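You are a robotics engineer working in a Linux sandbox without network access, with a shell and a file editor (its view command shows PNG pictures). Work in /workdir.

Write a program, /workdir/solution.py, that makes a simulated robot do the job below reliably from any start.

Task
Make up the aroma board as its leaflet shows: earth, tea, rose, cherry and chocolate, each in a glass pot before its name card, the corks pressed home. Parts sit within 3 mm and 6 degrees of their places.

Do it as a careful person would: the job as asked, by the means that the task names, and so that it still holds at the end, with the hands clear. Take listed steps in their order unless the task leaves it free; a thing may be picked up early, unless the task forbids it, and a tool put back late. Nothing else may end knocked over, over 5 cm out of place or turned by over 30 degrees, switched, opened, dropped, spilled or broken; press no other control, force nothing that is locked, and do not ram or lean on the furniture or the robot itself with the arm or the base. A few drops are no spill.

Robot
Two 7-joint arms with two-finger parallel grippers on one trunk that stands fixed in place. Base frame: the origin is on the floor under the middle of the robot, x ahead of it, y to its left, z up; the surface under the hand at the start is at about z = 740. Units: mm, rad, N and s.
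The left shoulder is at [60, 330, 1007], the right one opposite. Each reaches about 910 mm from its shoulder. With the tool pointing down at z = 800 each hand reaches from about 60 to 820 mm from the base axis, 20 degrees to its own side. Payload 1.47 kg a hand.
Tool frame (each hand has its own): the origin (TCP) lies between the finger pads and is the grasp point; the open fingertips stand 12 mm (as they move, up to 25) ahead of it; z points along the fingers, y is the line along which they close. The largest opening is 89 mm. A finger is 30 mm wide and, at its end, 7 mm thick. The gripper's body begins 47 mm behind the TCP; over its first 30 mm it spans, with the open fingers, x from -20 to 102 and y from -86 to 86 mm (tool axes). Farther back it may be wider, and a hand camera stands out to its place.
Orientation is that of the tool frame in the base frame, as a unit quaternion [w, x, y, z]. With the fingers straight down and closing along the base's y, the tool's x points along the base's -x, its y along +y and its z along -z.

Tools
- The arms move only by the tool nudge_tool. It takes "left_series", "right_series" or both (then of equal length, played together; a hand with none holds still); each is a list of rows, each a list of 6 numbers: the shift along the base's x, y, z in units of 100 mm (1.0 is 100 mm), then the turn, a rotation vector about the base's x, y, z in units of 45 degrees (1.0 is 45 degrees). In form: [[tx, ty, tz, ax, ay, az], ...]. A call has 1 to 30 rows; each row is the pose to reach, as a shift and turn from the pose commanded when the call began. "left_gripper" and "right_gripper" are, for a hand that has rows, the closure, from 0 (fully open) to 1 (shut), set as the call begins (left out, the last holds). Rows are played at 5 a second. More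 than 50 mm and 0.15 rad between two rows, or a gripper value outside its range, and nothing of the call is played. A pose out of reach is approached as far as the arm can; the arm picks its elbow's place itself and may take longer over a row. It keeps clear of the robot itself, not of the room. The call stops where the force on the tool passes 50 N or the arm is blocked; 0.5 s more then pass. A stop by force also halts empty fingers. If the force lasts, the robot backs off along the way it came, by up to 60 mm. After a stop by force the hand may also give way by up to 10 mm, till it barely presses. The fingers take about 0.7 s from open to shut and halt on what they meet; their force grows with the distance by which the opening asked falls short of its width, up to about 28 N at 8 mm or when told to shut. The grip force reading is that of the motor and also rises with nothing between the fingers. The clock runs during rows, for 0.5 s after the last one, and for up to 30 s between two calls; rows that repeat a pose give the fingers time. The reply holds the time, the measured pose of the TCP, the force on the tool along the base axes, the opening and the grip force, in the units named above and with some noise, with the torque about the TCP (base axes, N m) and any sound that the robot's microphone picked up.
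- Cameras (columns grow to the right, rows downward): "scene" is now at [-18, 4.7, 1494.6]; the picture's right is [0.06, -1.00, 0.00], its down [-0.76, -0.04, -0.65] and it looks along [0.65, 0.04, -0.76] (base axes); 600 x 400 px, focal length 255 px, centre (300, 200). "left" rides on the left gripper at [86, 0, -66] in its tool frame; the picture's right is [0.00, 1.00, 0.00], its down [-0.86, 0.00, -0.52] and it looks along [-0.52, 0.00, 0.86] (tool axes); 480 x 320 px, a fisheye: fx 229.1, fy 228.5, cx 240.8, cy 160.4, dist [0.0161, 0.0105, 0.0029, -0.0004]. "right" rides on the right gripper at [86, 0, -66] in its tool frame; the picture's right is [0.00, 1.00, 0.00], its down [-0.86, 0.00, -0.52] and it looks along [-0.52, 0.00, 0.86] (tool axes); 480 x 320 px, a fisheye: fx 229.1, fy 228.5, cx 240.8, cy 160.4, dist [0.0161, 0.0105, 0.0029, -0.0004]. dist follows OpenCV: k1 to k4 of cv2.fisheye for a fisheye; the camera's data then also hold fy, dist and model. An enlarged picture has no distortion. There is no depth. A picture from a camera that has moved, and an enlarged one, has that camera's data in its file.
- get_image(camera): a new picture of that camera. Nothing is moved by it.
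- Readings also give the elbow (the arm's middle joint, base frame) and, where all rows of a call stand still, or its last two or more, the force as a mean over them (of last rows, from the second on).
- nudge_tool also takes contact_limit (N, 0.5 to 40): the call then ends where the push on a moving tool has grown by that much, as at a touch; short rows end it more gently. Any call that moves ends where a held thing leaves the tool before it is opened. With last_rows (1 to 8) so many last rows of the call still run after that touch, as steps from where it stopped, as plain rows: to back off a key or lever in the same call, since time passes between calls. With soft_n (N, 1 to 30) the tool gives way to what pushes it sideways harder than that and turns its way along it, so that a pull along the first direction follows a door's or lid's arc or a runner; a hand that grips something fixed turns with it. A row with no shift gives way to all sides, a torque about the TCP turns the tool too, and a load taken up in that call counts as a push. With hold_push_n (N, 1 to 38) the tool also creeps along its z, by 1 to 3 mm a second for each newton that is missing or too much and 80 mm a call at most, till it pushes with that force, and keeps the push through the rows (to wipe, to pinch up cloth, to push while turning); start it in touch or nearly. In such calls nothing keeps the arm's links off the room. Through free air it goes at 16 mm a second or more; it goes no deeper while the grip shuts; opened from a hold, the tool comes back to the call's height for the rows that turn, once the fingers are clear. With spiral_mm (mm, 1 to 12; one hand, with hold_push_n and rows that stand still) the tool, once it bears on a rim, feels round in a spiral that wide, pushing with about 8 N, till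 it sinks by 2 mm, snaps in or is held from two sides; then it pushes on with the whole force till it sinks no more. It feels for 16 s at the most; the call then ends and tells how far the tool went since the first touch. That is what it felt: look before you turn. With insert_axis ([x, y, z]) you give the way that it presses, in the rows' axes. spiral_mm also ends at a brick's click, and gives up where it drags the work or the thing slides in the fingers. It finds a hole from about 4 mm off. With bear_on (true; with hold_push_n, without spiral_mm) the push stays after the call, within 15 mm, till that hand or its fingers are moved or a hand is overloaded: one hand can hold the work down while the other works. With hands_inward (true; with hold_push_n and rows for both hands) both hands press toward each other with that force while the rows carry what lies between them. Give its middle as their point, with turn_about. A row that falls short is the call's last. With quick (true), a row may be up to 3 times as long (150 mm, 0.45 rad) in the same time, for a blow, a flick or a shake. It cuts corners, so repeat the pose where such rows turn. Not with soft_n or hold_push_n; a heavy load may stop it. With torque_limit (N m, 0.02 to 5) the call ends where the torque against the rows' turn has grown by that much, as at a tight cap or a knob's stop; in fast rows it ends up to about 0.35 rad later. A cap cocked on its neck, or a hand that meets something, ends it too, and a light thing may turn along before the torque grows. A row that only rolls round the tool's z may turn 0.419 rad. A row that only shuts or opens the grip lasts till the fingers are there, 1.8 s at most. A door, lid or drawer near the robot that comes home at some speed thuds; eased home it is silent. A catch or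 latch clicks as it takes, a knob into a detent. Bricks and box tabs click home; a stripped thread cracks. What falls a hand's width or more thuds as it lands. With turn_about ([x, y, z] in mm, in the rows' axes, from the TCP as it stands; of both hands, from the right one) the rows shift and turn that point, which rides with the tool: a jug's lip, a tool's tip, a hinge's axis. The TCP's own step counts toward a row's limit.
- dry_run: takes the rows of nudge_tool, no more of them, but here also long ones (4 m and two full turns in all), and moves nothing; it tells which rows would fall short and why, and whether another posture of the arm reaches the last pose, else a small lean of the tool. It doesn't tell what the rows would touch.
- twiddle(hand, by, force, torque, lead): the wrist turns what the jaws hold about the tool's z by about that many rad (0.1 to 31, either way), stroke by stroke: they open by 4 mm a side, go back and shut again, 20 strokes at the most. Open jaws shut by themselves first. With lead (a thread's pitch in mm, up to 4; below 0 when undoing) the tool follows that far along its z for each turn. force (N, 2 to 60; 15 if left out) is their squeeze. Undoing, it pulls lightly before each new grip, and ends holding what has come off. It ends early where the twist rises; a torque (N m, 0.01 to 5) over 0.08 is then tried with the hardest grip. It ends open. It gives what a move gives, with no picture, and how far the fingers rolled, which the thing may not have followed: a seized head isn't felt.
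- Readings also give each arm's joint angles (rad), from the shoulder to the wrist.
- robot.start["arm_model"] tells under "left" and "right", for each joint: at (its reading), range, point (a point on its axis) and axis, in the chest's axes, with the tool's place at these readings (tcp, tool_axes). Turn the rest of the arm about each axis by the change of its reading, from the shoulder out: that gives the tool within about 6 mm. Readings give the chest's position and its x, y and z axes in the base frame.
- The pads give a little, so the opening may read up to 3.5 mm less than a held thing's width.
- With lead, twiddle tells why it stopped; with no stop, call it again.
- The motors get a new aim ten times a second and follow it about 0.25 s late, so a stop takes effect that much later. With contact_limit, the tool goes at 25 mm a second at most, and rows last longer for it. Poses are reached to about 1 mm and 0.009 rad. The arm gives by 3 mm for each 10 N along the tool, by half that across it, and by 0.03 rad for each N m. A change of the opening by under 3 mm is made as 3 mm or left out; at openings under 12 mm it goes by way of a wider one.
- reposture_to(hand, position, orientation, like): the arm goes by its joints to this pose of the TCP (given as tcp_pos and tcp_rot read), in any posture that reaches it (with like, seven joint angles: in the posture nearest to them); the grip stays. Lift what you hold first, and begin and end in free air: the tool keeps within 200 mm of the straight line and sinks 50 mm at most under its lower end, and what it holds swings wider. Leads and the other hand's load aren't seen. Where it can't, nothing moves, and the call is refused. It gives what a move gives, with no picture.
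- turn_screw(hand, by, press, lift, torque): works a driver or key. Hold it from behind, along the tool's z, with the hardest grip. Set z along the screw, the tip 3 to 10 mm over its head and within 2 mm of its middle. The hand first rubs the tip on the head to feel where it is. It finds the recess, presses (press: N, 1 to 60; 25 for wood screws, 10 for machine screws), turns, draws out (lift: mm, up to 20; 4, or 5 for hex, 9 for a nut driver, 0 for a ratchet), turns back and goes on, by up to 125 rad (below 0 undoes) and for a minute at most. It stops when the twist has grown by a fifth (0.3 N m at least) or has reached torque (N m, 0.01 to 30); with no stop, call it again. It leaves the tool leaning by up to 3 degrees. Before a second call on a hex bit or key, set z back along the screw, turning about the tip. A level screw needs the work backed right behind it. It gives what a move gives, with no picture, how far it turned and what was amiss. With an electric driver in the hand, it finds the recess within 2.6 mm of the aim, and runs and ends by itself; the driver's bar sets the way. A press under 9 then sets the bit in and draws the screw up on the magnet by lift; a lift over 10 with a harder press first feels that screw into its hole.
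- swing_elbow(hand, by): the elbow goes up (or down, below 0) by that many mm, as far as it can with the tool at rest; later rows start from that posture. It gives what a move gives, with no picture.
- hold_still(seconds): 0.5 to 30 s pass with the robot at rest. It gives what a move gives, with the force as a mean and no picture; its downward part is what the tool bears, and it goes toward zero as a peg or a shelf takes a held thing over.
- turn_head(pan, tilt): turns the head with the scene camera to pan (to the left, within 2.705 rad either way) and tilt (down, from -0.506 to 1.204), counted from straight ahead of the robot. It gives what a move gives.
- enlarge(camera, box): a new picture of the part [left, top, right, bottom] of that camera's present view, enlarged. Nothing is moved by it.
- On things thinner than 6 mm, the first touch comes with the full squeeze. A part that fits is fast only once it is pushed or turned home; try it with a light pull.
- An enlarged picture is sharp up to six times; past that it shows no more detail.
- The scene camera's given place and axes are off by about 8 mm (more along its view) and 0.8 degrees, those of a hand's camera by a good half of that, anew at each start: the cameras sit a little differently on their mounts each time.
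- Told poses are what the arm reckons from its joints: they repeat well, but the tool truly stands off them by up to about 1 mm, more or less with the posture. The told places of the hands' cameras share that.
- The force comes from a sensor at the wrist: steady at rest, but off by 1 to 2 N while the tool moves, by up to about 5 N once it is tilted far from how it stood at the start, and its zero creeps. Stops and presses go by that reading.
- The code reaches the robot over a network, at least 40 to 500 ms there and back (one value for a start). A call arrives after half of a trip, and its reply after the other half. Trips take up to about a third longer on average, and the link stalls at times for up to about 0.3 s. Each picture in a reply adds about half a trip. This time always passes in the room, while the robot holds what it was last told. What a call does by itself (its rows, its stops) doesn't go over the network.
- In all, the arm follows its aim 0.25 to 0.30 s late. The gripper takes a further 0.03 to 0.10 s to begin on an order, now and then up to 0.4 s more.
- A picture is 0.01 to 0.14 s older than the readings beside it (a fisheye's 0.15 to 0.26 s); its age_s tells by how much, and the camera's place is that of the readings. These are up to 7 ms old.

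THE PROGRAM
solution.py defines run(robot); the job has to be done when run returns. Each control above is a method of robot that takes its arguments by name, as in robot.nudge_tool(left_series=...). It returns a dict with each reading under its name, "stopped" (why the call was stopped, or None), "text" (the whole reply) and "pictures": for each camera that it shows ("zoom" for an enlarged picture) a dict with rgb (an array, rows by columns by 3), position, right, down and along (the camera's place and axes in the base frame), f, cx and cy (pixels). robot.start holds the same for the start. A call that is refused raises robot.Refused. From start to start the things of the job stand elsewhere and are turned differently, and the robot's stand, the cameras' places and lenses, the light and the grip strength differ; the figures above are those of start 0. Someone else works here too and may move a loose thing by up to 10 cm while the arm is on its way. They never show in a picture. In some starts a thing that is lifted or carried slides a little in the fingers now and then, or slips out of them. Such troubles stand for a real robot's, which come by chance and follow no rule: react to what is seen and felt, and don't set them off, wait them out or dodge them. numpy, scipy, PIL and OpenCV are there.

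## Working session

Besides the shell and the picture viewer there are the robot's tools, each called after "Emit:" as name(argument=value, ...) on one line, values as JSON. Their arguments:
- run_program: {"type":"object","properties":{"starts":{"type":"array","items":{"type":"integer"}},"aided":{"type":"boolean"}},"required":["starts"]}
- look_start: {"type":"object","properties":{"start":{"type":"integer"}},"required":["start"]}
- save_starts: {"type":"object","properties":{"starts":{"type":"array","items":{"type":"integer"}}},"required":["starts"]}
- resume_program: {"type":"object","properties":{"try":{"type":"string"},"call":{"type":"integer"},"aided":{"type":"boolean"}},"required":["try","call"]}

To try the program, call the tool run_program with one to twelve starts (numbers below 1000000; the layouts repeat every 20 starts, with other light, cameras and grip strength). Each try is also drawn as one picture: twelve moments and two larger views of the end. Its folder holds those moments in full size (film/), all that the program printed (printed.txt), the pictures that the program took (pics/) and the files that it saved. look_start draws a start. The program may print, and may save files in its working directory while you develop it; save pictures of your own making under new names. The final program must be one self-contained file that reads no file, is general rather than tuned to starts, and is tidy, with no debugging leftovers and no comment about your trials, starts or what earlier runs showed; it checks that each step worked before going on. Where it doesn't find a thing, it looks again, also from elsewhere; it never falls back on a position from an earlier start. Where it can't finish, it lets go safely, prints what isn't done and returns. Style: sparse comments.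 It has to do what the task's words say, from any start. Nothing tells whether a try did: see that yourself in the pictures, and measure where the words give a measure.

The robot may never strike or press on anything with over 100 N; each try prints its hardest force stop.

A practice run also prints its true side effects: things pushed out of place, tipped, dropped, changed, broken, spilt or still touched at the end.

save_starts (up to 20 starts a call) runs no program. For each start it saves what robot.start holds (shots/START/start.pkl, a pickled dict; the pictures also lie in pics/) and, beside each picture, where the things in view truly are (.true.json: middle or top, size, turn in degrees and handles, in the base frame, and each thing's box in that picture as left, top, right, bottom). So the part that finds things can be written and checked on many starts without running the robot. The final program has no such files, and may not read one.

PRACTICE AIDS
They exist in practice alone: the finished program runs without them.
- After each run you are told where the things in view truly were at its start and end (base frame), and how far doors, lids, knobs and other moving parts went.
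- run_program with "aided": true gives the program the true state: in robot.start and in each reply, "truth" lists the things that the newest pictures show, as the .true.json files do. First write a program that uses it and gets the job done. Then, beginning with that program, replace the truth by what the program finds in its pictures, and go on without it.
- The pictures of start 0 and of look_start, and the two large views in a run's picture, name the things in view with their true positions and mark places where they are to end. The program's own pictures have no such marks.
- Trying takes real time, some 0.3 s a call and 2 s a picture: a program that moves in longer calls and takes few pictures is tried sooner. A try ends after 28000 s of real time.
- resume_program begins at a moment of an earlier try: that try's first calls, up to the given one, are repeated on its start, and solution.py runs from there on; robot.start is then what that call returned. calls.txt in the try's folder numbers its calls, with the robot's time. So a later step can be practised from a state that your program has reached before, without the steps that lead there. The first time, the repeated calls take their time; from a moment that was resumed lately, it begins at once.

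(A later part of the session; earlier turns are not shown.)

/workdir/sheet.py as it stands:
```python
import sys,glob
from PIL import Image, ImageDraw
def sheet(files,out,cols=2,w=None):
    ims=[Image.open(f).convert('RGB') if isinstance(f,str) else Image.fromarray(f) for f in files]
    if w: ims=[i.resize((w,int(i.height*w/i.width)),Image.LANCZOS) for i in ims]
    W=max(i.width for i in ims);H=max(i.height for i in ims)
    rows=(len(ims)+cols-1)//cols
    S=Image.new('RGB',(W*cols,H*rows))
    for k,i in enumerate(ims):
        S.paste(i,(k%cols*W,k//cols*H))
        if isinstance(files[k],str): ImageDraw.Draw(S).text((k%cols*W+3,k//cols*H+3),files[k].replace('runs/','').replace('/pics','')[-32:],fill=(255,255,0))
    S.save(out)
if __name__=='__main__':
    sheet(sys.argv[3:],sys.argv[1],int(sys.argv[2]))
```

Emit:
run_program(starts=[1,2,3,4,5,7,8,9,16,17], aided=true)

```text
start 1: the program ran to its end; ended at 63 s after 39 calls; force stops 0; side effects: none; picture: runs/010_start1/film.png
truly, at the start (base frame, mm): small glass pot middle [547.0, 238.0, 776.0], turned -78.0 degrees; earth clod middle [443.0, -188.0, 752.0], turned -111.0 degrees; earth name card middle [756.0, 0.0, 790.0], turned -90.0 degrees; small glass pot middle [535.0, 406.0, 771.0], turned 168.0 degrees; pressed tea ball middle [445.0, 25.0, 750.0], turned 97.0 degrees; tea name card middle [756.0, -160.0, 790.0], turned -90.0 degrees; small glass pot middle [770.0, 280.0, 776.0], turned 55.0 degrees; dried rose bud middle [455.0, 71.0, 753.0], turned -168.0 degrees; rose name card middle [756.0, 160.0, 790.0], turned -90.0 degrees; small glass pot middle [520.0, 308.0, 776.0], turned -98.0 degrees; cherry middle [484.0, -224.0, 761.0], turned -155.0 degrees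; cherry name card middle [756.0, -80.0, 790.0], turned -90.0 degrees; small glass pot middle [751.0, 359.0, 776.0], turned -170.0 degrees; chocolate praline middle [456.0, 256.0, 749.0], turned 83.0 degrees; chocolate name card middle [756.0, 80.0, 790.0], turned -90.0 degrees; wide cork stopper middle [544.0, -286.0, 762.0], turned 22.0 degrees
truly, at the end (base frame, mm): small glass pot middle [547.0, 238.0, 776.0], turned -78.0 degrees; earth clod middle [443.0, -188.0, 752.0], turned -111.0 degrees; earth name card middle [756.0, 0.0, 790.0], turned -90.0 degrees; small glass pot middle [535.0, 406.0, 771.0], turned 168.0 degrees; pressed tea ball middle [445.0, 25.0, 750.0], turned 97.0 degrees; tea name card middle [756.0, -160.0, 790.0], turned -90.0 degrees; small glass pot middle [770.0, 280.0, 776.0], turned 55.0 degrees; dried rose bud middle [455.0, 71.0, 753.0], turned -168.0 degrees; rose name card middle [756.0, 160.0, 790.0], turned -90.0 degrees; small glass pot middle [520.0, 308.0, 776.0], turned -98.0 degrees; cherry middle [484.0, -224.0, 761.0], turned -155.0 degrees; cherry name card middle [756.0, -80.0, 790.0], turned -90.0 degrees; small glass pot middle [751.0, 359.0, 776.0], turned -170.0 degrees; chocolate praline middle [456.0, 256.0, 749.0], turned 83.0 degrees; chocolate name card middle [756.0, 80.0, 790.0], turned -90.0 degrees; wide cork stopper middle [544.0, -286.0, 762.0], turned 22.0 degrees

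start 2: the program ran to its end; ended at 56 s after 39 calls; force stops 0; side effects: none; picture: runs/010_start2/film.png
truly, at the start (base frame, mm): small glass pot middle [519.0, 191.0, 776.0], turned -144.0 degrees; earth clod middle [484.0, -7.0, 761.0], turned -129.0 degrees; earth name card middle [756.0, 0.0, 790.0], turned -90.0 degrees; small glass pot middle [491.0, 336.0, 776.0], turned 62.0 degrees; pressed tea ball middle [452.0, 202.0, 750.0], turned 140.0 degrees; tea name card middle [756.0, -160.0, 790.0], turned -90.0 degrees; small glass pot middle [665.0, 262.0, 776.0], turned -116.0 degrees; dried rose bud middle [542.0, -162.0, 763.0], turned 127.0 degrees; rose name card middle [756.0, 160.0, 790.0], turned -90.0 degrees; small glass pot middle [748.0, 405.0, 771.0], turned 122.0 degrees; cherry middle [512.0, -106.0, 761.0], turned 40.0 degrees; cherry name card middle [756.0, -80.0, 790.0], turned -90.0 degrees; small glass pot middle [612.0, 340.0, 776.0], turned -65.0 degrees; chocolate praline middle [466.0, -209.0, 749.0], turned -75.0 degrees; chocolate name card middle [756.0, 80.0, 790.0], turned -90.0 degrees; wide cork stopper middle [436.0, -130.0, 752.0], turned 144.0 degrees
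truly, at the end (base frame, mm): small glass pot middle [519.0, 191.0, 776.0], turned -144.0 degrees; earth clod middle [484.0, -7.0, 761.0], turned -129.0 degrees; earth name card middle [756.0, 0.0, 790.0], turned -90.0 degrees; small glass pot middle [491.0, 336.0, 776.0], turned 62.0 degrees; pressed tea ball middle [452.0, 202.0, 750.0], turned 140.0 degrees; tea name card middle [756.0, -160.0, 790.0], turned -90.0 degrees; small glass pot middle [665.0, 262.0, 776.0], turned -116.0 degrees; dried rose bud middle [542.0, -162.0, 763.0], turned 127.0 degrees; rose name card middle [756.0, 160.0, 790.0], turned -90.0 degrees; small glass pot middle [748.0, 405.0, 771.0], turned 122.0 degrees; cherry middle [512.0, -106.0, 761.0], turned 40.0 degrees; cherry name card middle [756.0, -80.0, 790.0], turned -90.0 degrees; small glass pot middle [612.0, 340.0, 776.0], turned -65.0 degrees; chocolate praline middle [466.0, -209.0, 749.0], turned -75.0 degrees; chocolate name card middle [756.0, 80.0, 790.0], turned -90.0 degrees; wide cork stopper middle [436.0, -130.0, 752.0], turned 144.0 degrees

start 3: the program ran to its end; ended at 53 s after 39 calls; force stops 0; side effects: none; picture: runs/010_start3/film.png
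truly, at the start (base frame, mm): small glass pot middle [462.0, 122.0, 772.0], turned -102.0 degrees; earth clod middle [547.0, -269.0, 761.0], turned 8.0 degrees; earth name card middle [756.0, 0.0, 790.0], turned -90.0 degrees; small glass pot middle [584.0, 335.0, 776.0], turned -90.0 degrees; pressed tea ball middle [520.0, 212.0, 760.0], turned -124.0 degrees; tea name card middle [756.0, -160.0, 790.0], turned -90.0 degrees; small glass pot middle [510.0, 359.0, 776.0], turned -131.0 degrees; dried rose bud middle [502.0, -314.0, 763.0], turned 117.0 degrees; rose name card middle [756.0, 160.0, 790.0], turned -90.0 degrees; small glass pot middle [658.0, 311.0, 776.0], turned 0.0 degrees; cherry middle [575.0, 259.0, 761.0], turned 88.0 degrees; cherry name card middle [756.0, -80.0, 790.0], turned -90.0 degrees; small glass pot middle [743.0, 310.0, 776.0], turned -35.0 degrees; chocolate praline middle [521.0, 286.0, 759.0], turned 30.0 degrees; chocolate name card middle [756.0, 80.0, 790.0], turned -90.0 degrees; wide cork stopper middle [463.0, -179.0, 757.0], turned -171.0 degrees
truly, at the end (base frame, mm): small glass pot middle [462.0, 122.0, 772.0], turned -102.0 degrees; earth clod middle [547.0, -269.0, 761.0], turned 8.0 degrees; earth name card middle [756.0, 0.0, 790.0], turned -90.0 degrees; small glass pot middle [584.0, 335.0, 776.0], turned -90.0 degrees; pressed tea ball middle [520.0, 212.0, 760.0], turned -124.0 degrees; tea name card middle [756.0, -160.0, 790.0], turned -90.0 degrees; small glass pot middle [510.0, 359.0, 776.0], turned -131.0 degrees; dried rose bud middle [502.0, -314.0, 763.0], turned 117.0 degrees; rose name card middle [756.0, 160.0, 790.0], turned -90.0 degrees; small glass pot middle [658.0, 311.0, 776.0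], turned 0.0 degrees; cherry middle [575.0, 259.0, 761.0], turned 88.0 degrees; cherry name card middle [756.0, -80.0, 790.0], turned -90.0 degrees; small glass pot middle [743.0, 310.0, 776.0], turned -35.0 degrees; chocolate praline middle [521.0, 286.0, 759.0], turned 30.0 degrees; chocolate name card middle [756.0, 80.0, 790.0], turned -90.0 degrees; wide cork stopper middle [463.0, -179.0, 757.0], turned -171.0 degrees

start 4: the program ran to its end; ended at 57 s after 39 calls; force stops 0; side effects: none; picture: runs/010_start4/film.png
truly, at the start (base frame, mm): small glass pot middle [446.0, 188.0, 766.0], turned -12.0 degrees; earth clod middle [516.0, 66.0, 761.0], turned 19.0 degrees; earth name card middle [756.0, 50.0, 790.0], turned -90.0 degrees; small glass pot middle [642.0, 419.0, 776.0], turned 160.0 degrees; pressed tea ball middle [531.0, 301.0, 760.0], turned -105.0 degrees; tea name card middle [756.0, -110.0, 790.0], turned -90.0 degrees; small glass pot middle [802.0, 359.0, 776.0], turned 155.0 degrees; dried rose bud middle [545.0, -120.0, 763.0], turned -37.0 degrees; rose name card middle [756.0, 210.0, 790.0], turned -90.0 degrees; small glass pot middle [650.0, 280.0, 776.0], turned -21.0 degrees; cherry middle [526.0, 144.0, 761.0], turned -44.0 degrees; cherry name card middle [756.0, -30.0, 790.0], turned -90.0 degrees; small glass pot middle [714.0, 450.0, 772.0], turned -13.0 degrees; chocolate praline middle [460.0, 340.0, 751.0], turned -93.0 degrees; chocolate name card middle [756.0, 130.0, 790.0], turned -90.0 degrees; wide cork stopper middle [472.0, -100.0, 760.0], turned 165.0 degrees
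truly, at the end (base frame, mm): small glass pot middle [446.0, 188.0, 766.0], turned -12.0 degrees; earth clod middle [516.0, 66.0, 761.0], turned 19.0 degrees; earth name card middle [756.0, 50.0, 790.0], turned -90.0 degrees; small glass pot middle [642.0, 419.0, 776.0], turned 160.0 degrees; pressed tea ball middle [531.0, 301.0, 760.0], turned -105.0 degrees; tea name card middle [756.0, -110.0, 790.0], turned -90.0 degrees; small glass pot middle [802.0, 359.0, 776.0], turned 155.0 degrees; dried rose bud middle [545.0, -120.0, 763.0], turned -37.0 degrees; rose name card middle [756.0, 210.0, 790.0], turned -90.0 degrees; small glass pot middle [650.0, 280.0, 776.0], turned -21.0 degrees; cherry middle [526.0, 144.0, 761.0], turned -44.0 degrees; cherry name card middle [756.0, -30.0, 790.0], turned -90.0 degrees; small glass pot middle [714.0, 450.0, 772.0], turned -13.0 degrees; chocolate praline middle [460.0, 340.0, 751.0], turned -93.0 degrees; chocolate name card middle [756.0, 130.0, 790.0], turned -90.0 degrees; wide cork stopper middle [472.0, -100.0, 760.0], turned 165.0 degrees

start 5: the program ran to its end; ended at 73 s after 39 calls; force stops 0; side effects: none; picture: runs/010_start5/film.png
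truly, at the start (base frame, mm): small glass pot middle [450.0, 262.0, 766.0], turned -13.0 degrees; earth clod middle [501.0, -94.0, 761.0], turned 136.0 degrees; earth name card middle [756.0, 0.0, 790.0], turned -90.0 degrees; small glass pot middle [490.0, 367.0, 776.0], turned 92.0 degrees; pressed tea ball middle [444.0, -110.0, 750.0], turned 7.0 degrees; tea name card middle [756.0, -160.0, 790.0], turned -90.0 degrees; small glass pot middle [613.0, 270.0, 776.0], turned 100.0 degrees; dried rose bud middle [483.0, 135.0, 763.0], turned 156.0 degrees; rose name card middle [756.0, 160.0, 790.0], turned -90.0 degrees; small glass pot middle [671.0, 384.0, 776.0], turned 157.0 degrees; cherry middle [515.0, 192.0, 761.0], turned -30.0 degrees; cherry name card middle [756.0, -80.0, 790.0], turned -90.0 degrees; small glass pot middle [764.0, 288.0, 776.0], turned 20.0 degrees; chocolate praline middle [455.0, -38.0, 749.0], turned -154.0 degrees; chocolate name card middle [756.0, 80.0, 790.0], turned -90.0 degrees; wide cork stopper middle [470.0, -232.0, 759.0], turned 83.0 degrees
truly, at the end (base frame, mm): small glass pot middle [450.0, 262.0, 766.0], turned -13.0 degrees; earth clod middle [501.0, -94.0, 761.0], turned 136.0 degrees; earth name card middle [756.0, 0.0, 790.0], turned -90.0 degrees; small glass pot middle [490.0, 367.0, 776.0], turned 92.0 degrees; pressed tea ball middle [444.0, -110.0, 750.0], turned 7.0 degrees; tea name card middle [756.0, -160.0, 790.0], turned -90.0 degrees; small glass pot middle [613.0, 270.0, 776.0], turned 100.0 degrees; dried rose bud middle [483.0, 135.0, 763.0], turned 156.0 degrees; rose name card middle [756.0, 160.0, 790.0], turned -90.0 degrees; small glass pot middle [671.0, 384.0, 776.0], turned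 157.0 degrees; cherry middle [515.0, 192.0, 761.0], turned -30.0 degrees; cherry name card middle [756.0, -80.0, 790.0], turned -90.0 degrees; small glass pot middle [764.0, 288.0, 776.0], turned 20.0 degrees; chocolate praline middle [455.0, -38.0, 749.0], turned -154.0 degrees; chocolate name card middle [756.0, 80.0, 790.0], turned -90.0 degrees; wide cork stopper middle [470.0, -232.0, 759.0], turned 83.0 degrees

start 7: the program ran to its end; ended at 64 s after 39 calls; force stops 0; side effects: none; picture: runs/010_start7/film.png
truly, at the start (base frame, mm): small glass pot middle [486.0, 365.0, 776.0], turned 11.0 degrees; earth clod middle [435.0, -78.0, 751.0], turned 21.0 degrees; earth name card middle [756.0, 100.0, 790.0], turned -90.0 degrees; small glass pot middle [779.0, 354.0, 776.0], turned 164.0 degrees; pressed tea ball middle [494.0, 281.0, 760.0], turned 113.0 degrees; tea name card middle [756.0, -60.0, 790.0], turned -90.0 degrees; small glass pot middle [678.0, 414.0, 776.0], turned 83.0 degrees; dried rose bud middle [486.0, 217.0, 763.0], turned 147.0 degrees; rose name card middle [756.0, 260.0, 790.0], turned -90.0 degrees; small glass pot middle [654.0, 504.0, 771.0], turned -10.0 degrees; cherry middle [544.0, 13.0, 761.0], turned -161.0 degrees; cherry name card middle [756.0, 20.0, 790.0], turned -90.0 degrees; small glass pot middle [754.0, 429.0, 776.0], turned -42.0 degrees; chocolate praline middle [430.0, 242.0, 749.0], turned -85.0 degrees; chocolate name card middle [756.0, 180.0, 790.0], turned -90.0 degrees; wide cork stopper middle [440.0, -14.0, 752.0], turned 16.0 degrees
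truly, at the end (base frame, mm): small glass pot middle [486.0, 365.0, 776.0], turned 11.0 degrees; earth clod middle [435.0, -78.0, 751.0], turned 21.0 degrees; earth name card middle [756.0, 100.0, 790.0], turned -90.0 degrees; small glass pot middle [779.0, 354.0, 776.0], turned 164.0 degrees; pressed tea ball middle [494.0, 281.0, 760.0], turned 113.0 degrees; tea name card middle [756.0, -60.0, 790.0], turned -90.0 degrees; small glass pot middle [678.0, 414.0, 776.0], turned 83.0 degrees; dried rose bud middle [486.0, 217.0, 763.0], turned 147.0 degrees; rose name card middle [756.0, 260.0, 790.0], turned -90.0 degrees; small glass pot middle [654.0, 504.0, 771.0], turned -10.0 degrees; cherry middle [544.0, 13.0, 761.0], turned -161.0 degrees; cherry name card middle [756.0, 20.0, 790.0], turned -90.0 degrees; small glass pot middle [754.0, 429.0, 776.0], turned -42.0 degrees; chocolate praline middle [430.0, 242.0, 749.0], turned -85.0 degrees; chocolate name card middle [756.0, 180.0, 790.0], turned -90.0 degrees; wide cork stopper middle [440.0, -14.0, 752.0], turned 16.0 degrees

start 8: the program ran to its end; ended at 66 s after 39 calls; force stops 0; side effects: none; picture: runs/010_start8/film.png
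truly, at the start (base frame, mm): small glass pot middle [444.0, 203.0, 766.0], turned 43.0 degrees; earth clod middle [428.0, -30.0, 751.0], turned 108.0 degrees; earth name card middle [756.0, 100.0, 790.0], turned -90.0 degrees; small glass pot middle [584.0, 435.0, 776.0], turned -90.0 degrees; pressed tea ball middle [521.0, 79.0, 760.0], turned -147.0 degrees; tea name card middle [756.0, -60.0, 790.0], turned -90.0 degrees; small glass pot middle [488.0, 406.0, 776.0], turned 72.0 degrees; dried rose bud middle [455.0, -30.0, 751.0], turned -90.0 degrees; rose name card middle [756.0, 260.0, 790.0], turned -90.0 degrees; small glass pot middle [675.0, 506.0, 771.0], turned 138.0 degrees; cherry middle [443.0, 99.0, 751.0], turned 55.0 degrees; cherry name card middle [756.0, 20.0, 790.0], turned -90.0 degrees; small glass pot middle [765.0, 452.0, 776.0], turned 22.0 degrees; chocolate praline middle [444.0, -132.0, 749.0], turned -58.0 degrees; chocolate name card middle [756.0, 180.0, 790.0], turned -90.0 degrees; wide cork stopper middle [519.0, 149.0, 762.0], turned 12.0 degrees
truly, at the end (base frame, mm): small glass pot middle [444.0, 203.0, 766.0], turned 43.0 degrees; earth clod middle [428.0, -30.0, 751.0], turned 108.0 degrees; earth name card middle [756.0, 100.0, 790.0], turned -90.0 degrees; small glass pot middle [584.0, 435.0, 776.0], turned -90.0 degrees; pressed tea ball middle [521.0, 79.0, 760.0], turned -147.0 degrees; tea name card middle [756.0, -60.0, 790.0], turned -90.0 degrees; small glass pot middle [488.0, 406.0, 776.0], turned 72.0 degrees; dried rose bud middle [455.0, -30.0, 751.0], turned -90.0 degrees; rose name card middle [756.0, 260.0, 790.0], turned -90.0 degrees; small glass pot middle [675.0, 506.0, 771.0], turned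 138.0 degrees; cherry middle [443.0, 99.0, 751.0], turned 55.0 degrees; cherry name card middle [756.0, 20.0, 790.0], turned -90.0 degrees; small glass pot middle [765.0, 452.0, 776.0], turned 22.0 degrees; chocolate praline middle [444.0, -132.0, 749.0], turned -58.0 degrees; chocolate name card middle [756.0, 180.0, 790.0], turned -90.0 degrees; wide cork stopper middle [519.0, 149.0, 762.0], turned 12.0 degrees

start 9: the program ran to its end; ended at 60 s after 39 calls; force stops 0; side effects: none; picture: runs/010_start9/film.png
truly, at the start (base frame, mm): small glass pot middle [496.0, 0.0, 776.0], turned 23.0 degrees; earth clod middle [533.0, -99.0, 761.0], turned -136.0 degrees; earth name card middle [756.0, -200.0, 790.0], turned -90.0 degrees; small glass pot middle [749.0, 134.0, 776.0], turned 36.0 degrees; pressed tea ball middle [484.0, -113.0, 760.0], turned -100.0 degrees; tea name card middle [756.0, -360.0, 790.0], turned -90.0 degrees; small glass pot middle [667.0, 38.0, 776.0], turned -165.0 degrees; dried rose bud middle [438.0, -115.0, 753.0], turned 55.0 degrees; rose name card middle [756.0, -40.0, 790.0], turned -90.0 degrees; small glass pot middle [510.0, 183.0, 776.0], turned 180.0 degrees; cherry middle [480.0, -453.0, 761.0], turned 97.0 degrees; cherry name card middle [756.0, -280.0, 790.0], turned -90.0 degrees; small glass pot middle [767.0, 47.0, 776.0], turned 128.0 degrees; chocolate praline middle [492.0, -539.0, 759.0], turned -130.0 degrees; chocolate name card middle [756.0, -120.0, 790.0], turned -90.0 degrees; wide cork stopper middle [430.0, -175.0, 752.0], turned -88.0 degrees
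truly, at the end (base frame, mm): small glass pot middle [496.0, 0.0, 776.0], turned 23.0 degrees; earth clod middle [533.0, -99.0, 761.0], turned -136.0 degrees; earth name card middle [756.0, -200.0, 790.0], turned -90.0 degrees; small glass pot middle [749.0, 134.0, 776.0], turned 36.0 degrees; pressed tea ball middle [484.0, -113.0, 760.0], turned -100.0 degrees; tea name card middle [756.0, -360.0, 790.0], turned -90.0 degrees; small glass pot middle [667.0, 38.0, 776.0], turned -165.0 degrees; dried rose bud middle [438.0, -115.0, 753.0], turned 55.0 degrees; rose name card middle [756.0, -40.0, 790.0], turned -90.0 degrees; small glass pot middle [510.0, 183.0, 776.0], turned 180.0 degrees; cherry middle [480.0, -453.0, 761.0], turned 97.0 degrees; cherry name card middle [756.0, -280.0, 790.0], turned -90.0 degrees; small glass pot middle [767.0, 47.0, 776.0], turned 128.0 degrees; chocolate praline middle [492.0, -539.0, 759.0], turned -130.0 degrees; chocolate name card middle [756.0, -120.0, 790.0], turned -90.0 degrees; wide cork stopper middle [430.0, -175.0, 752.0], turned -88.0 degrees

start 16: the program ran to its end; ended at 54 s after 39 calls; force stops 0; side effects: none; picture: runs/010_start16/film.png
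truly, at the start (base frame, mm): small glass pot middle [455.0, -1.0, 766.0], turned 139.0 degrees; earth clod middle [524.0, 2.0, 761.0], turned -89.0 degrees; earth name card middle [756.0, -100.0, 790.0], turned -90.0 degrees; small glass pot middle [604.0, 247.0, 776.0], turned 59.0 degrees; pressed tea ball middle [427.0, 132.0, 752.0], turned -146.0 degrees; tea name card middle [756.0, -260.0, 790.0], turned -90.0 degrees; small glass pot middle [629.0, 155.0, 776.0], turned -90.0 degrees; dried rose bud middle [484.0, -377.0, 763.0], turned -48.0 degrees; rose name card middle [756.0, 60.0, 790.0], turned -90.0 degrees; small glass pot middle [706.0, 247.0, 776.0], turned 152.0 degrees; cherry middle [491.0, -83.0, 761.0], turned 131.0 degrees; cherry name card middle [756.0, -180.0, 790.0], turned -90.0 degrees; small glass pot middle [741.0, 146.0, 776.0], turned -30.0 degrees; chocolate praline middle [464.0, 80.0, 749.0], turned -70.0 degrees; chocolate name card middle [756.0, -20.0, 790.0], turned -90.0 degrees; wide cork stopper middle [552.0, -514.0, 752.0], turned -49.0 degrees
truly, at the end (base frame, mm): small glass pot middle [455.0, -1.0, 766.0], turned 139.0 degrees; earth clod middle [524.0, 2.0, 761.0], turned -89.0 degrees; earth name card middle [756.0, -100.0, 790.0], turned -90.0 degrees; small glass pot middle [604.0, 247.0, 776.0], turned 59.0 degrees; pressed tea ball middle [427.0, 132.0, 752.0], turned -146.0 degrees; tea name card middle [756.0, -260.0, 790.0], turned -90.0 degrees; small glass pot middle [629.0, 155.0, 776.0], turned -90.0 degrees; dried rose bud middle [484.0, -377.0, 763.0], turned -48.0 degrees; rose name card middle [756.0, 60.0, 790.0], turned -90.0 degrees; small glass pot middle [706.0, 247.0, 776.0],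 turned 152.0 degrees; cherry middle [491.0, -83.0, 761.0], turned 131.0 degrees; cherry name card middle [756.0, -180.0, 790.0], turned -90.0 degrees; small glass pot middle [741.0, 146.0, 776.0], turned -30.0 degrees; chocolate praline middle [464.0, 80.0, 749.0], turned -70.0 degrees; chocolate name card middle [756.0, -20.0, 790.0], turned -90.0 degrees; wide cork stopper middle [552.0, -514.0, 752.0], turned -49.0 degrees

start 17: the program ran to its end; ended at 63 s after 39 calls; force stops 0; side effects: none; picture: runs/010_start17/film.png
truly, at the start (base frame, mm): small glass pot middle [435.0, 55.0, 763.0], turned -91.0 degrees; earth clod middle [446.0, 154.0, 752.0], turned -149.0 degrees; earth name card middle [756.0, 0.0, 790.0], turned -90.0 degrees; small glass pot middle [727.0, 244.0, 776.0], turned -4.0 degrees; pressed tea ball middle [459.0, -8.0, 750.0], turned -33.0 degrees; tea name card middle [756.0, -160.0, 790.0], turned -90.0 degrees; small glass pot middle [592.0, 266.0, 776.0], turned -36.0 degrees; dried rose bud middle [439.0, -210.0, 753.0], turned 93.0 degrees; rose name card middle [756.0, 160.0, 790.0], turned -90.0 degrees; small glass pot middle [510.0, 349.0, 776.0], turned -89.0 degrees; cherry middle [481.0, -186.0, 761.0], turned -86.0 degrees; cherry name card middle [756.0, -80.0, 790.0], turned -90.0 degrees; small glass pot middle [752.0, 342.0, 776.0], turned 145.0 degrees; chocolate praline middle [541.0, -39.0, 759.0], turned 18.0 degrees; chocolate name card middle [756.0, 80.0, 790.0], turned -90.0 degrees; wide cork stopper middle [455.0, -67.0, 752.0], turned -103.0 degrees
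truly, at the end (base frame, mm): small glass pot middle [435.0, 55.0, 763.0], turned -91.0 degrees; earth clod middle [446.0, 154.0, 752.0], turned -149.0 degrees; earth name card middle [756.0, 0.0, 790.0], turned -90.0 degrees; small glass pot middle [727.0, 244.0, 776.0], turned -4.0 degrees; pressed tea ball middle [459.0, -8.0, 750.0], turned -33.0 degrees; tea name card middle [756.0, -160.0, 790.0], turned -90.0 degrees; small glass pot middle [592.0, 266.0, 776.0], turned -36.0 degrees; dried rose bud middle [439.0, -210.0, 753.0], turned 93.0 degrees; rose name card middle [756.0, 160.0, 790.0], turned -90.0 degrees; small glass pot middle [510.0, 349.0, 776.0], turned -89.0 degrees; cherry middle [481.0, -186.0, 761.0], turned -86.0 degrees; cherry name card middle [756.0, -80.0, 790.0], turned -90.0 degrees; small glass pot middle [752.0, 342.0, 776.0], turned 145.0 degrees; chocolate praline middle [541.0, -39.0, 759.0], turned 18.0 degrees; chocolate name card middle [756.0, 80.0, 790.0], turned -90.0 degrees; wide cork stopper middle [455.0, -67.0, 752.0], turned -103.0 degrees
```

```bash
cd /workdir; ls runs
```

```text
002_start1
003_start0
004_start0
005_start0
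006_start0
007_start0
008_start0
009_start0
010_start1
010_start16
010_start17
010_start2
010_start3
010_start4
010_start5
010_start7
010_start8
010_start9
```

```bash
cd /workdir; cat > show1.py <<'E'
import pickle,sys,numpy as np
from sheet import sheet
ims=[]
for s in (1,2,4,8,9,17):
    log=pickle.load(open(f'runs/010_start{s}/log.pkl','rb'))
    ims+=[l['pic']['rgb'] for l in log if l['tag'] in('full','scene')]
sheet(ims,'v/a.png',3,w=500)
E
python show1.py; grep -h -E "stopped|repost" runs/010_start*/moves.txt | cut -c1-200 | head -20
```

```text
repost left [519.8, 520.5, 1060.3] [-0.008, 0.984, 0.174, 0.042] [-0.253, -0.009, -0.14, 1.805, 0.0, 1.26, -0.042] [106.1, 349.0, 1300.0] 3.6 None
repost right [519.6, -520.5, 1060.3] [0.007, 0.983, -0.176, 0.043] [-0.213, -0.012, -0.182, 1.808, 0.002, 1.258, -0.04] [105.1, -349.0, 1301.1] 7.5 None
repost left [520.2, 520.0, 1059.7] [-0.008, 0.984, 0.174, 0.043] [-0.072, -0.01, -0.319, 1.808, -0.002, 1.257, -0.042] [104.9, 350.1, 1300.9] 3.7 None
repost right [520.2, -520.6, 1060.6] [0.005, 0.984, -0.173, 0.045] [-0.264, -0.012, -0.133, 1.808, 0.007, 1.255, -0.049] [105.0, -349.0, 1300.8] 7.1 None
repost left [519.7, 520.1, 1059.8] [-0.007, 0.984, 0.173, 0.042] [-0.232, -0.009, -0.162, 1.806, 0.005, 1.26, -0.045] [106.2, 350.0, 1299.9] 3.8 None
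repost right [519.5, -519.9, 1059.8] [0.009, 0.984, -0.174, 0.043] [-0.138, -0.012, -0.253, 1.81, -0.003, 1.257, -0.04] [105.2, -349.9, 1300.9] 7.6 None
repost left [520.1, 520.3, 1060.0] [-0.007, 0.984, 0.174, 0.045] [-0.288, -0.012, -0.106, 1.812, 0.005, 1.253, -0.045] [105.1, 349.1, 1301.1] 3.7 None
repost right [519.7, -520.3, 1060.0] [0.008, 0.984, -0.174, 0.042] [-0.098, -0.009, -0.295, 1.805, 0.0, 1.26, -0.044] [105.9, -350.1, 1299.9] 7.2 None
repost left [519.7, 520.2, 1059.2] [-0.008, 0.984, 0.174, 0.042] [-0.208, -0.01, -0.185, 1.808, 0.002, 1.258, -0.044] [106.1, 350.0, 1299.9] 3.8 None
repost right [519.6, -519.8, 1060.0] [0.008, 0.984, -0.174, 0.043] [-0.173, -0.012, -0.218, 1.808, 0.0, 1.258, -0.04] [105.0, -349.0, 1301.1] 7.3 None
repost left [520.0, 520.3, 1060.3] [-0.007, 0.984, 0.173, 0.044] [-0.229, -0.012, -0.166, 1.808, 0.003, 1.257, -0.045] [105.0, 348.9, 1301.1] 3.6 None
repost right [519.3, -520.7, 1060.2] [0.007, 0.984, -0.174, 0.045] [-0.168, -0.014, -0.227, 1.81, 0.003, 1.255, -0.045] [105.0, -350.0, 1301.1] 7.2 None
repost left [519.8, 520.3, 1059.7] [-0.007, 0.984, 0.173, 0.045] [-0.271, -0.014, -0.124, 1.812, 0.003, 1.251, -0.047] [105.1, 348.8, 1301.1] 3.8 None
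repost right [520.0, -520.6, 1060.2] [0.006, 0.984, -0.174, 0.041] [-0.187, -0.007, -0.208, 1.803, 0.003, 1.262, -0.045] [106.1, -349.9, 1300.0] 7.9 None
repost left [520.2, 520.2, 1059.8] [-0.007, 0.984, 0.173, 0.042] [-0.639, -0.009, 0.244, 1.805, 0.007, 1.26, -0.049] [106.2, 349.2, 1299.9] 4.1 None
repost right [519.4, -520.6, 1059.5] [0.007, 0.984, -0.175, 0.043] [-0.038, -0.012, -0.354, 1.81, 0.0, 1.255, -0.04] [105.0, -349.9, 1301.0] 7.9 None
repost left [519.7, 520.6, 1059.9] [-0.007, 0.984, 0.174, 0.042] [-0.374, -0.009, -0.021, 1.805, 0.005, 1.26, -0.047] [105.9, 349.1, 1300.0] 3.4 None
repost right [519.8, -520.1, 1060.0] [0.008, 0.984, -0.173, 0.042] [-0.112, -0.009, -0.279, 1.805, 0.0, 1.26, -0.044] [106.1, -349.8, 1299.9] 7.2 None
repost left [520.2, 520.8, 1060.3] [-0.008, 0.984, 0.174, 0.045] [-0.093, -0.012, -0.3, 1.81, 0.0, 1.253, -0.042] [104.9, 350.1, 1301.2] 3.6 None
repost right [520.2, -520.8, 1060.0] [0.008, 0.984, -0.173, 0.045] [-0.232, -0.012, -0.162, 1.812, 0.003, 1.253, -0.045] [105.0, -348.8, 1301.1] 7.5 None
```

View /workdir/v/a.png

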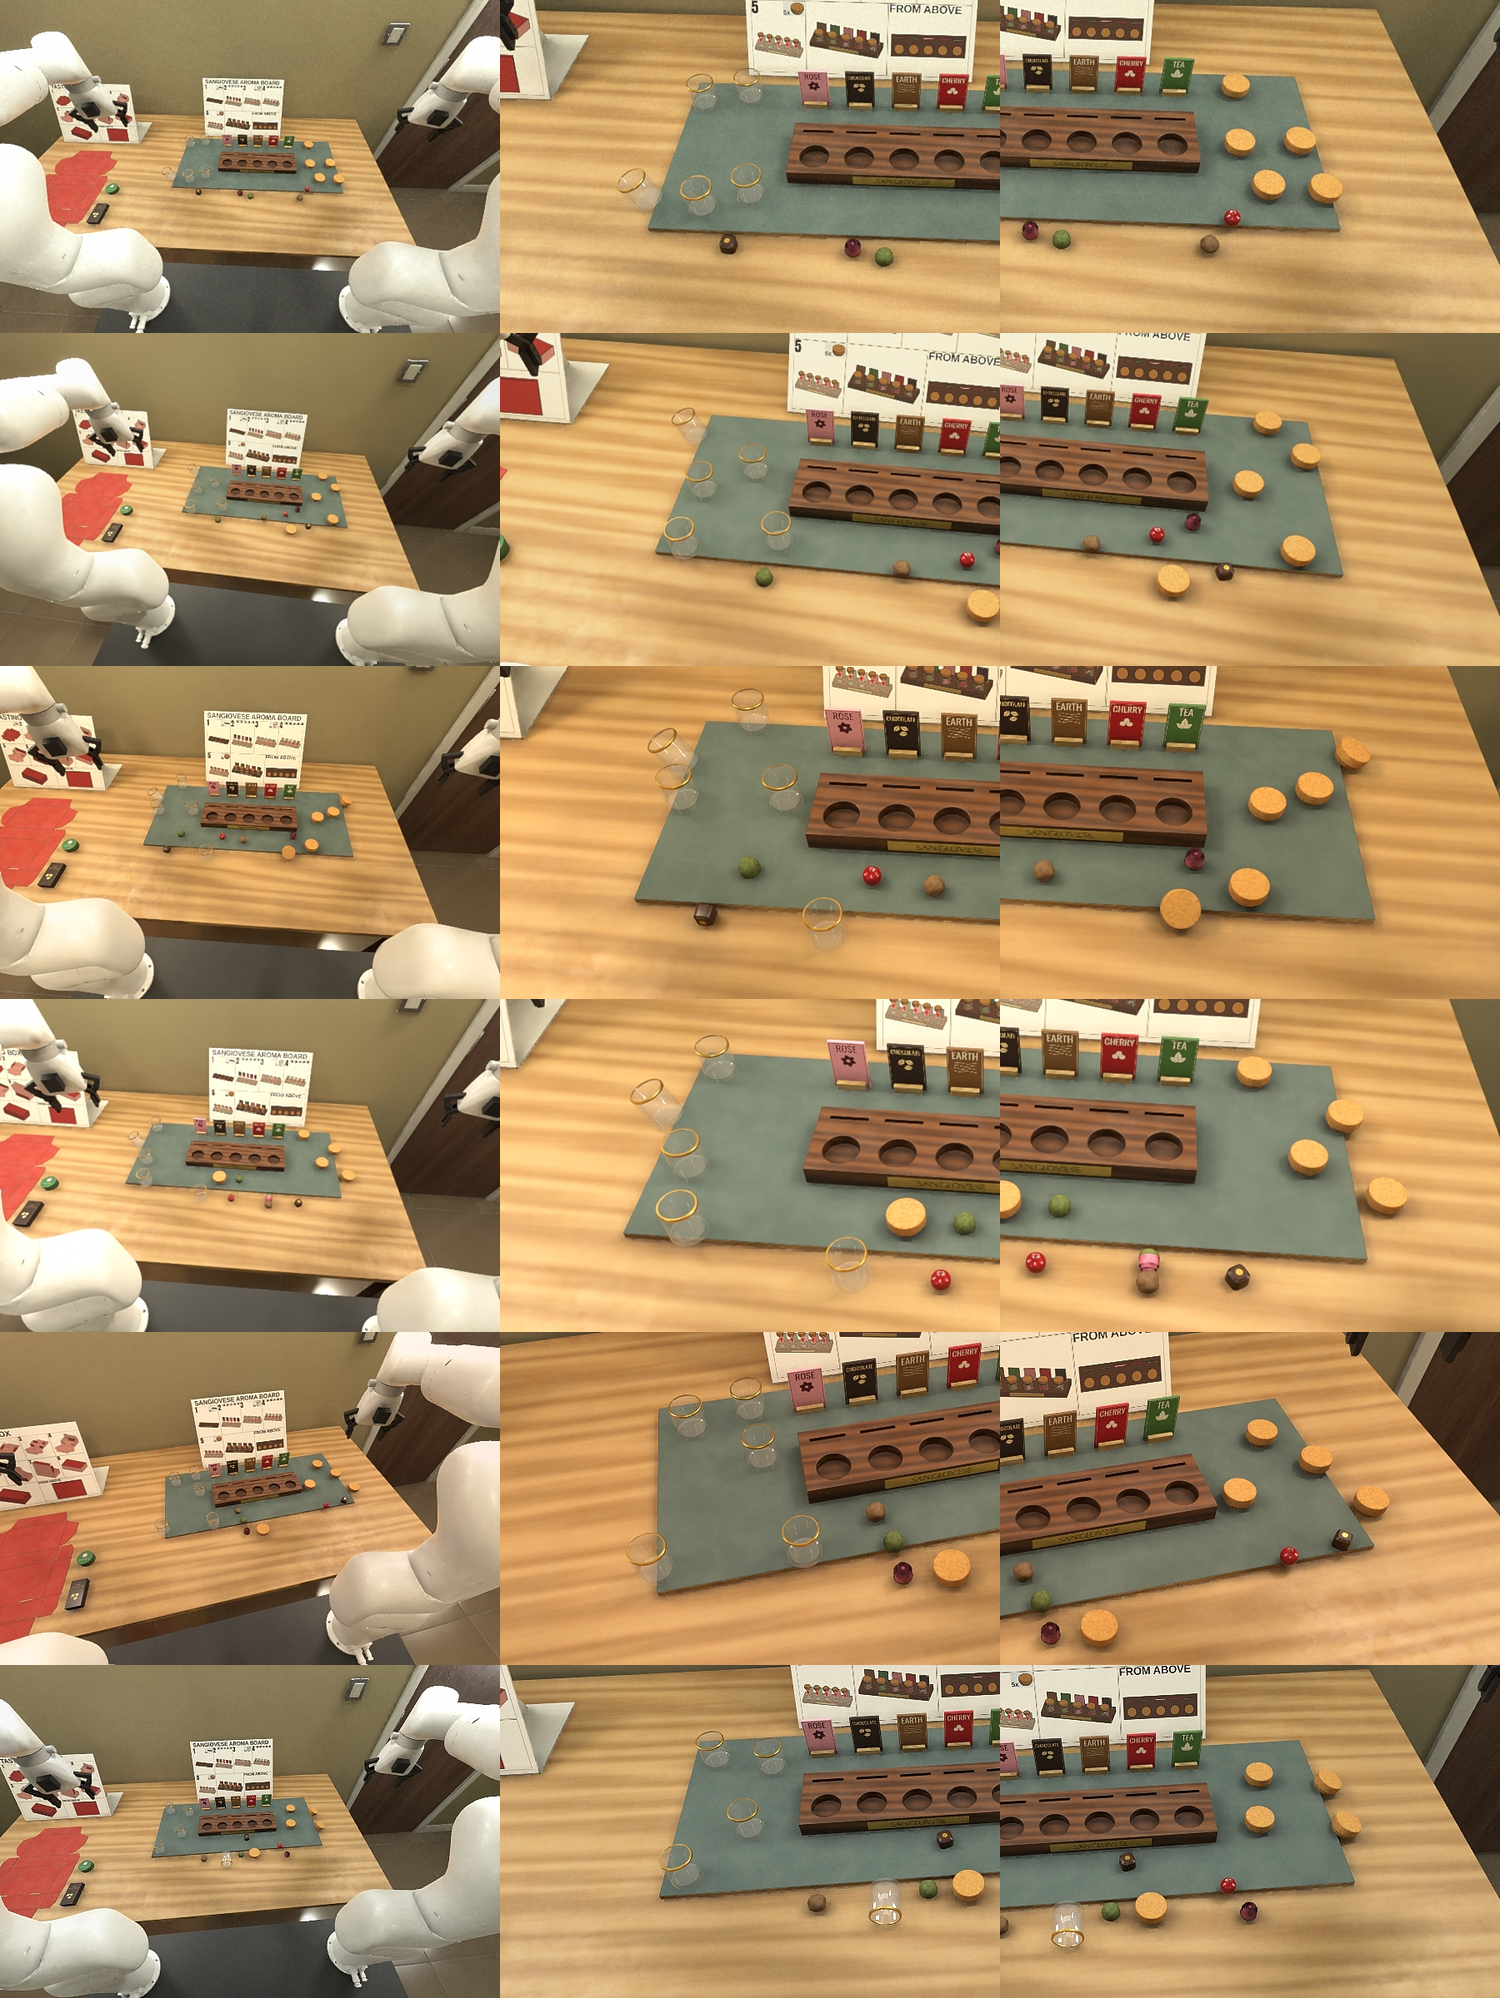

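```bash
cd /workdir; cat > show1.py <<'E'
import pickle,sys,numpy as np
from sheet import sheet
ims=[]
for s,ks in ((1,(0,1,3,4)),(4,(1,2,3,5)),(8,(0,1,3,5)),(17,(0,2,3,5))):
    log=pickle.load(open(f'runs/010_start{s}/log.pkl','rb'))
    L=[l['pic']['rgb'] for l in log if l['tag'] in('sweep',)]
    ims+=[L[k] for k in ks]
sheet(ims,'v/a.png',4,w=400)
E
python show1.py
```

```text
(no output)
```

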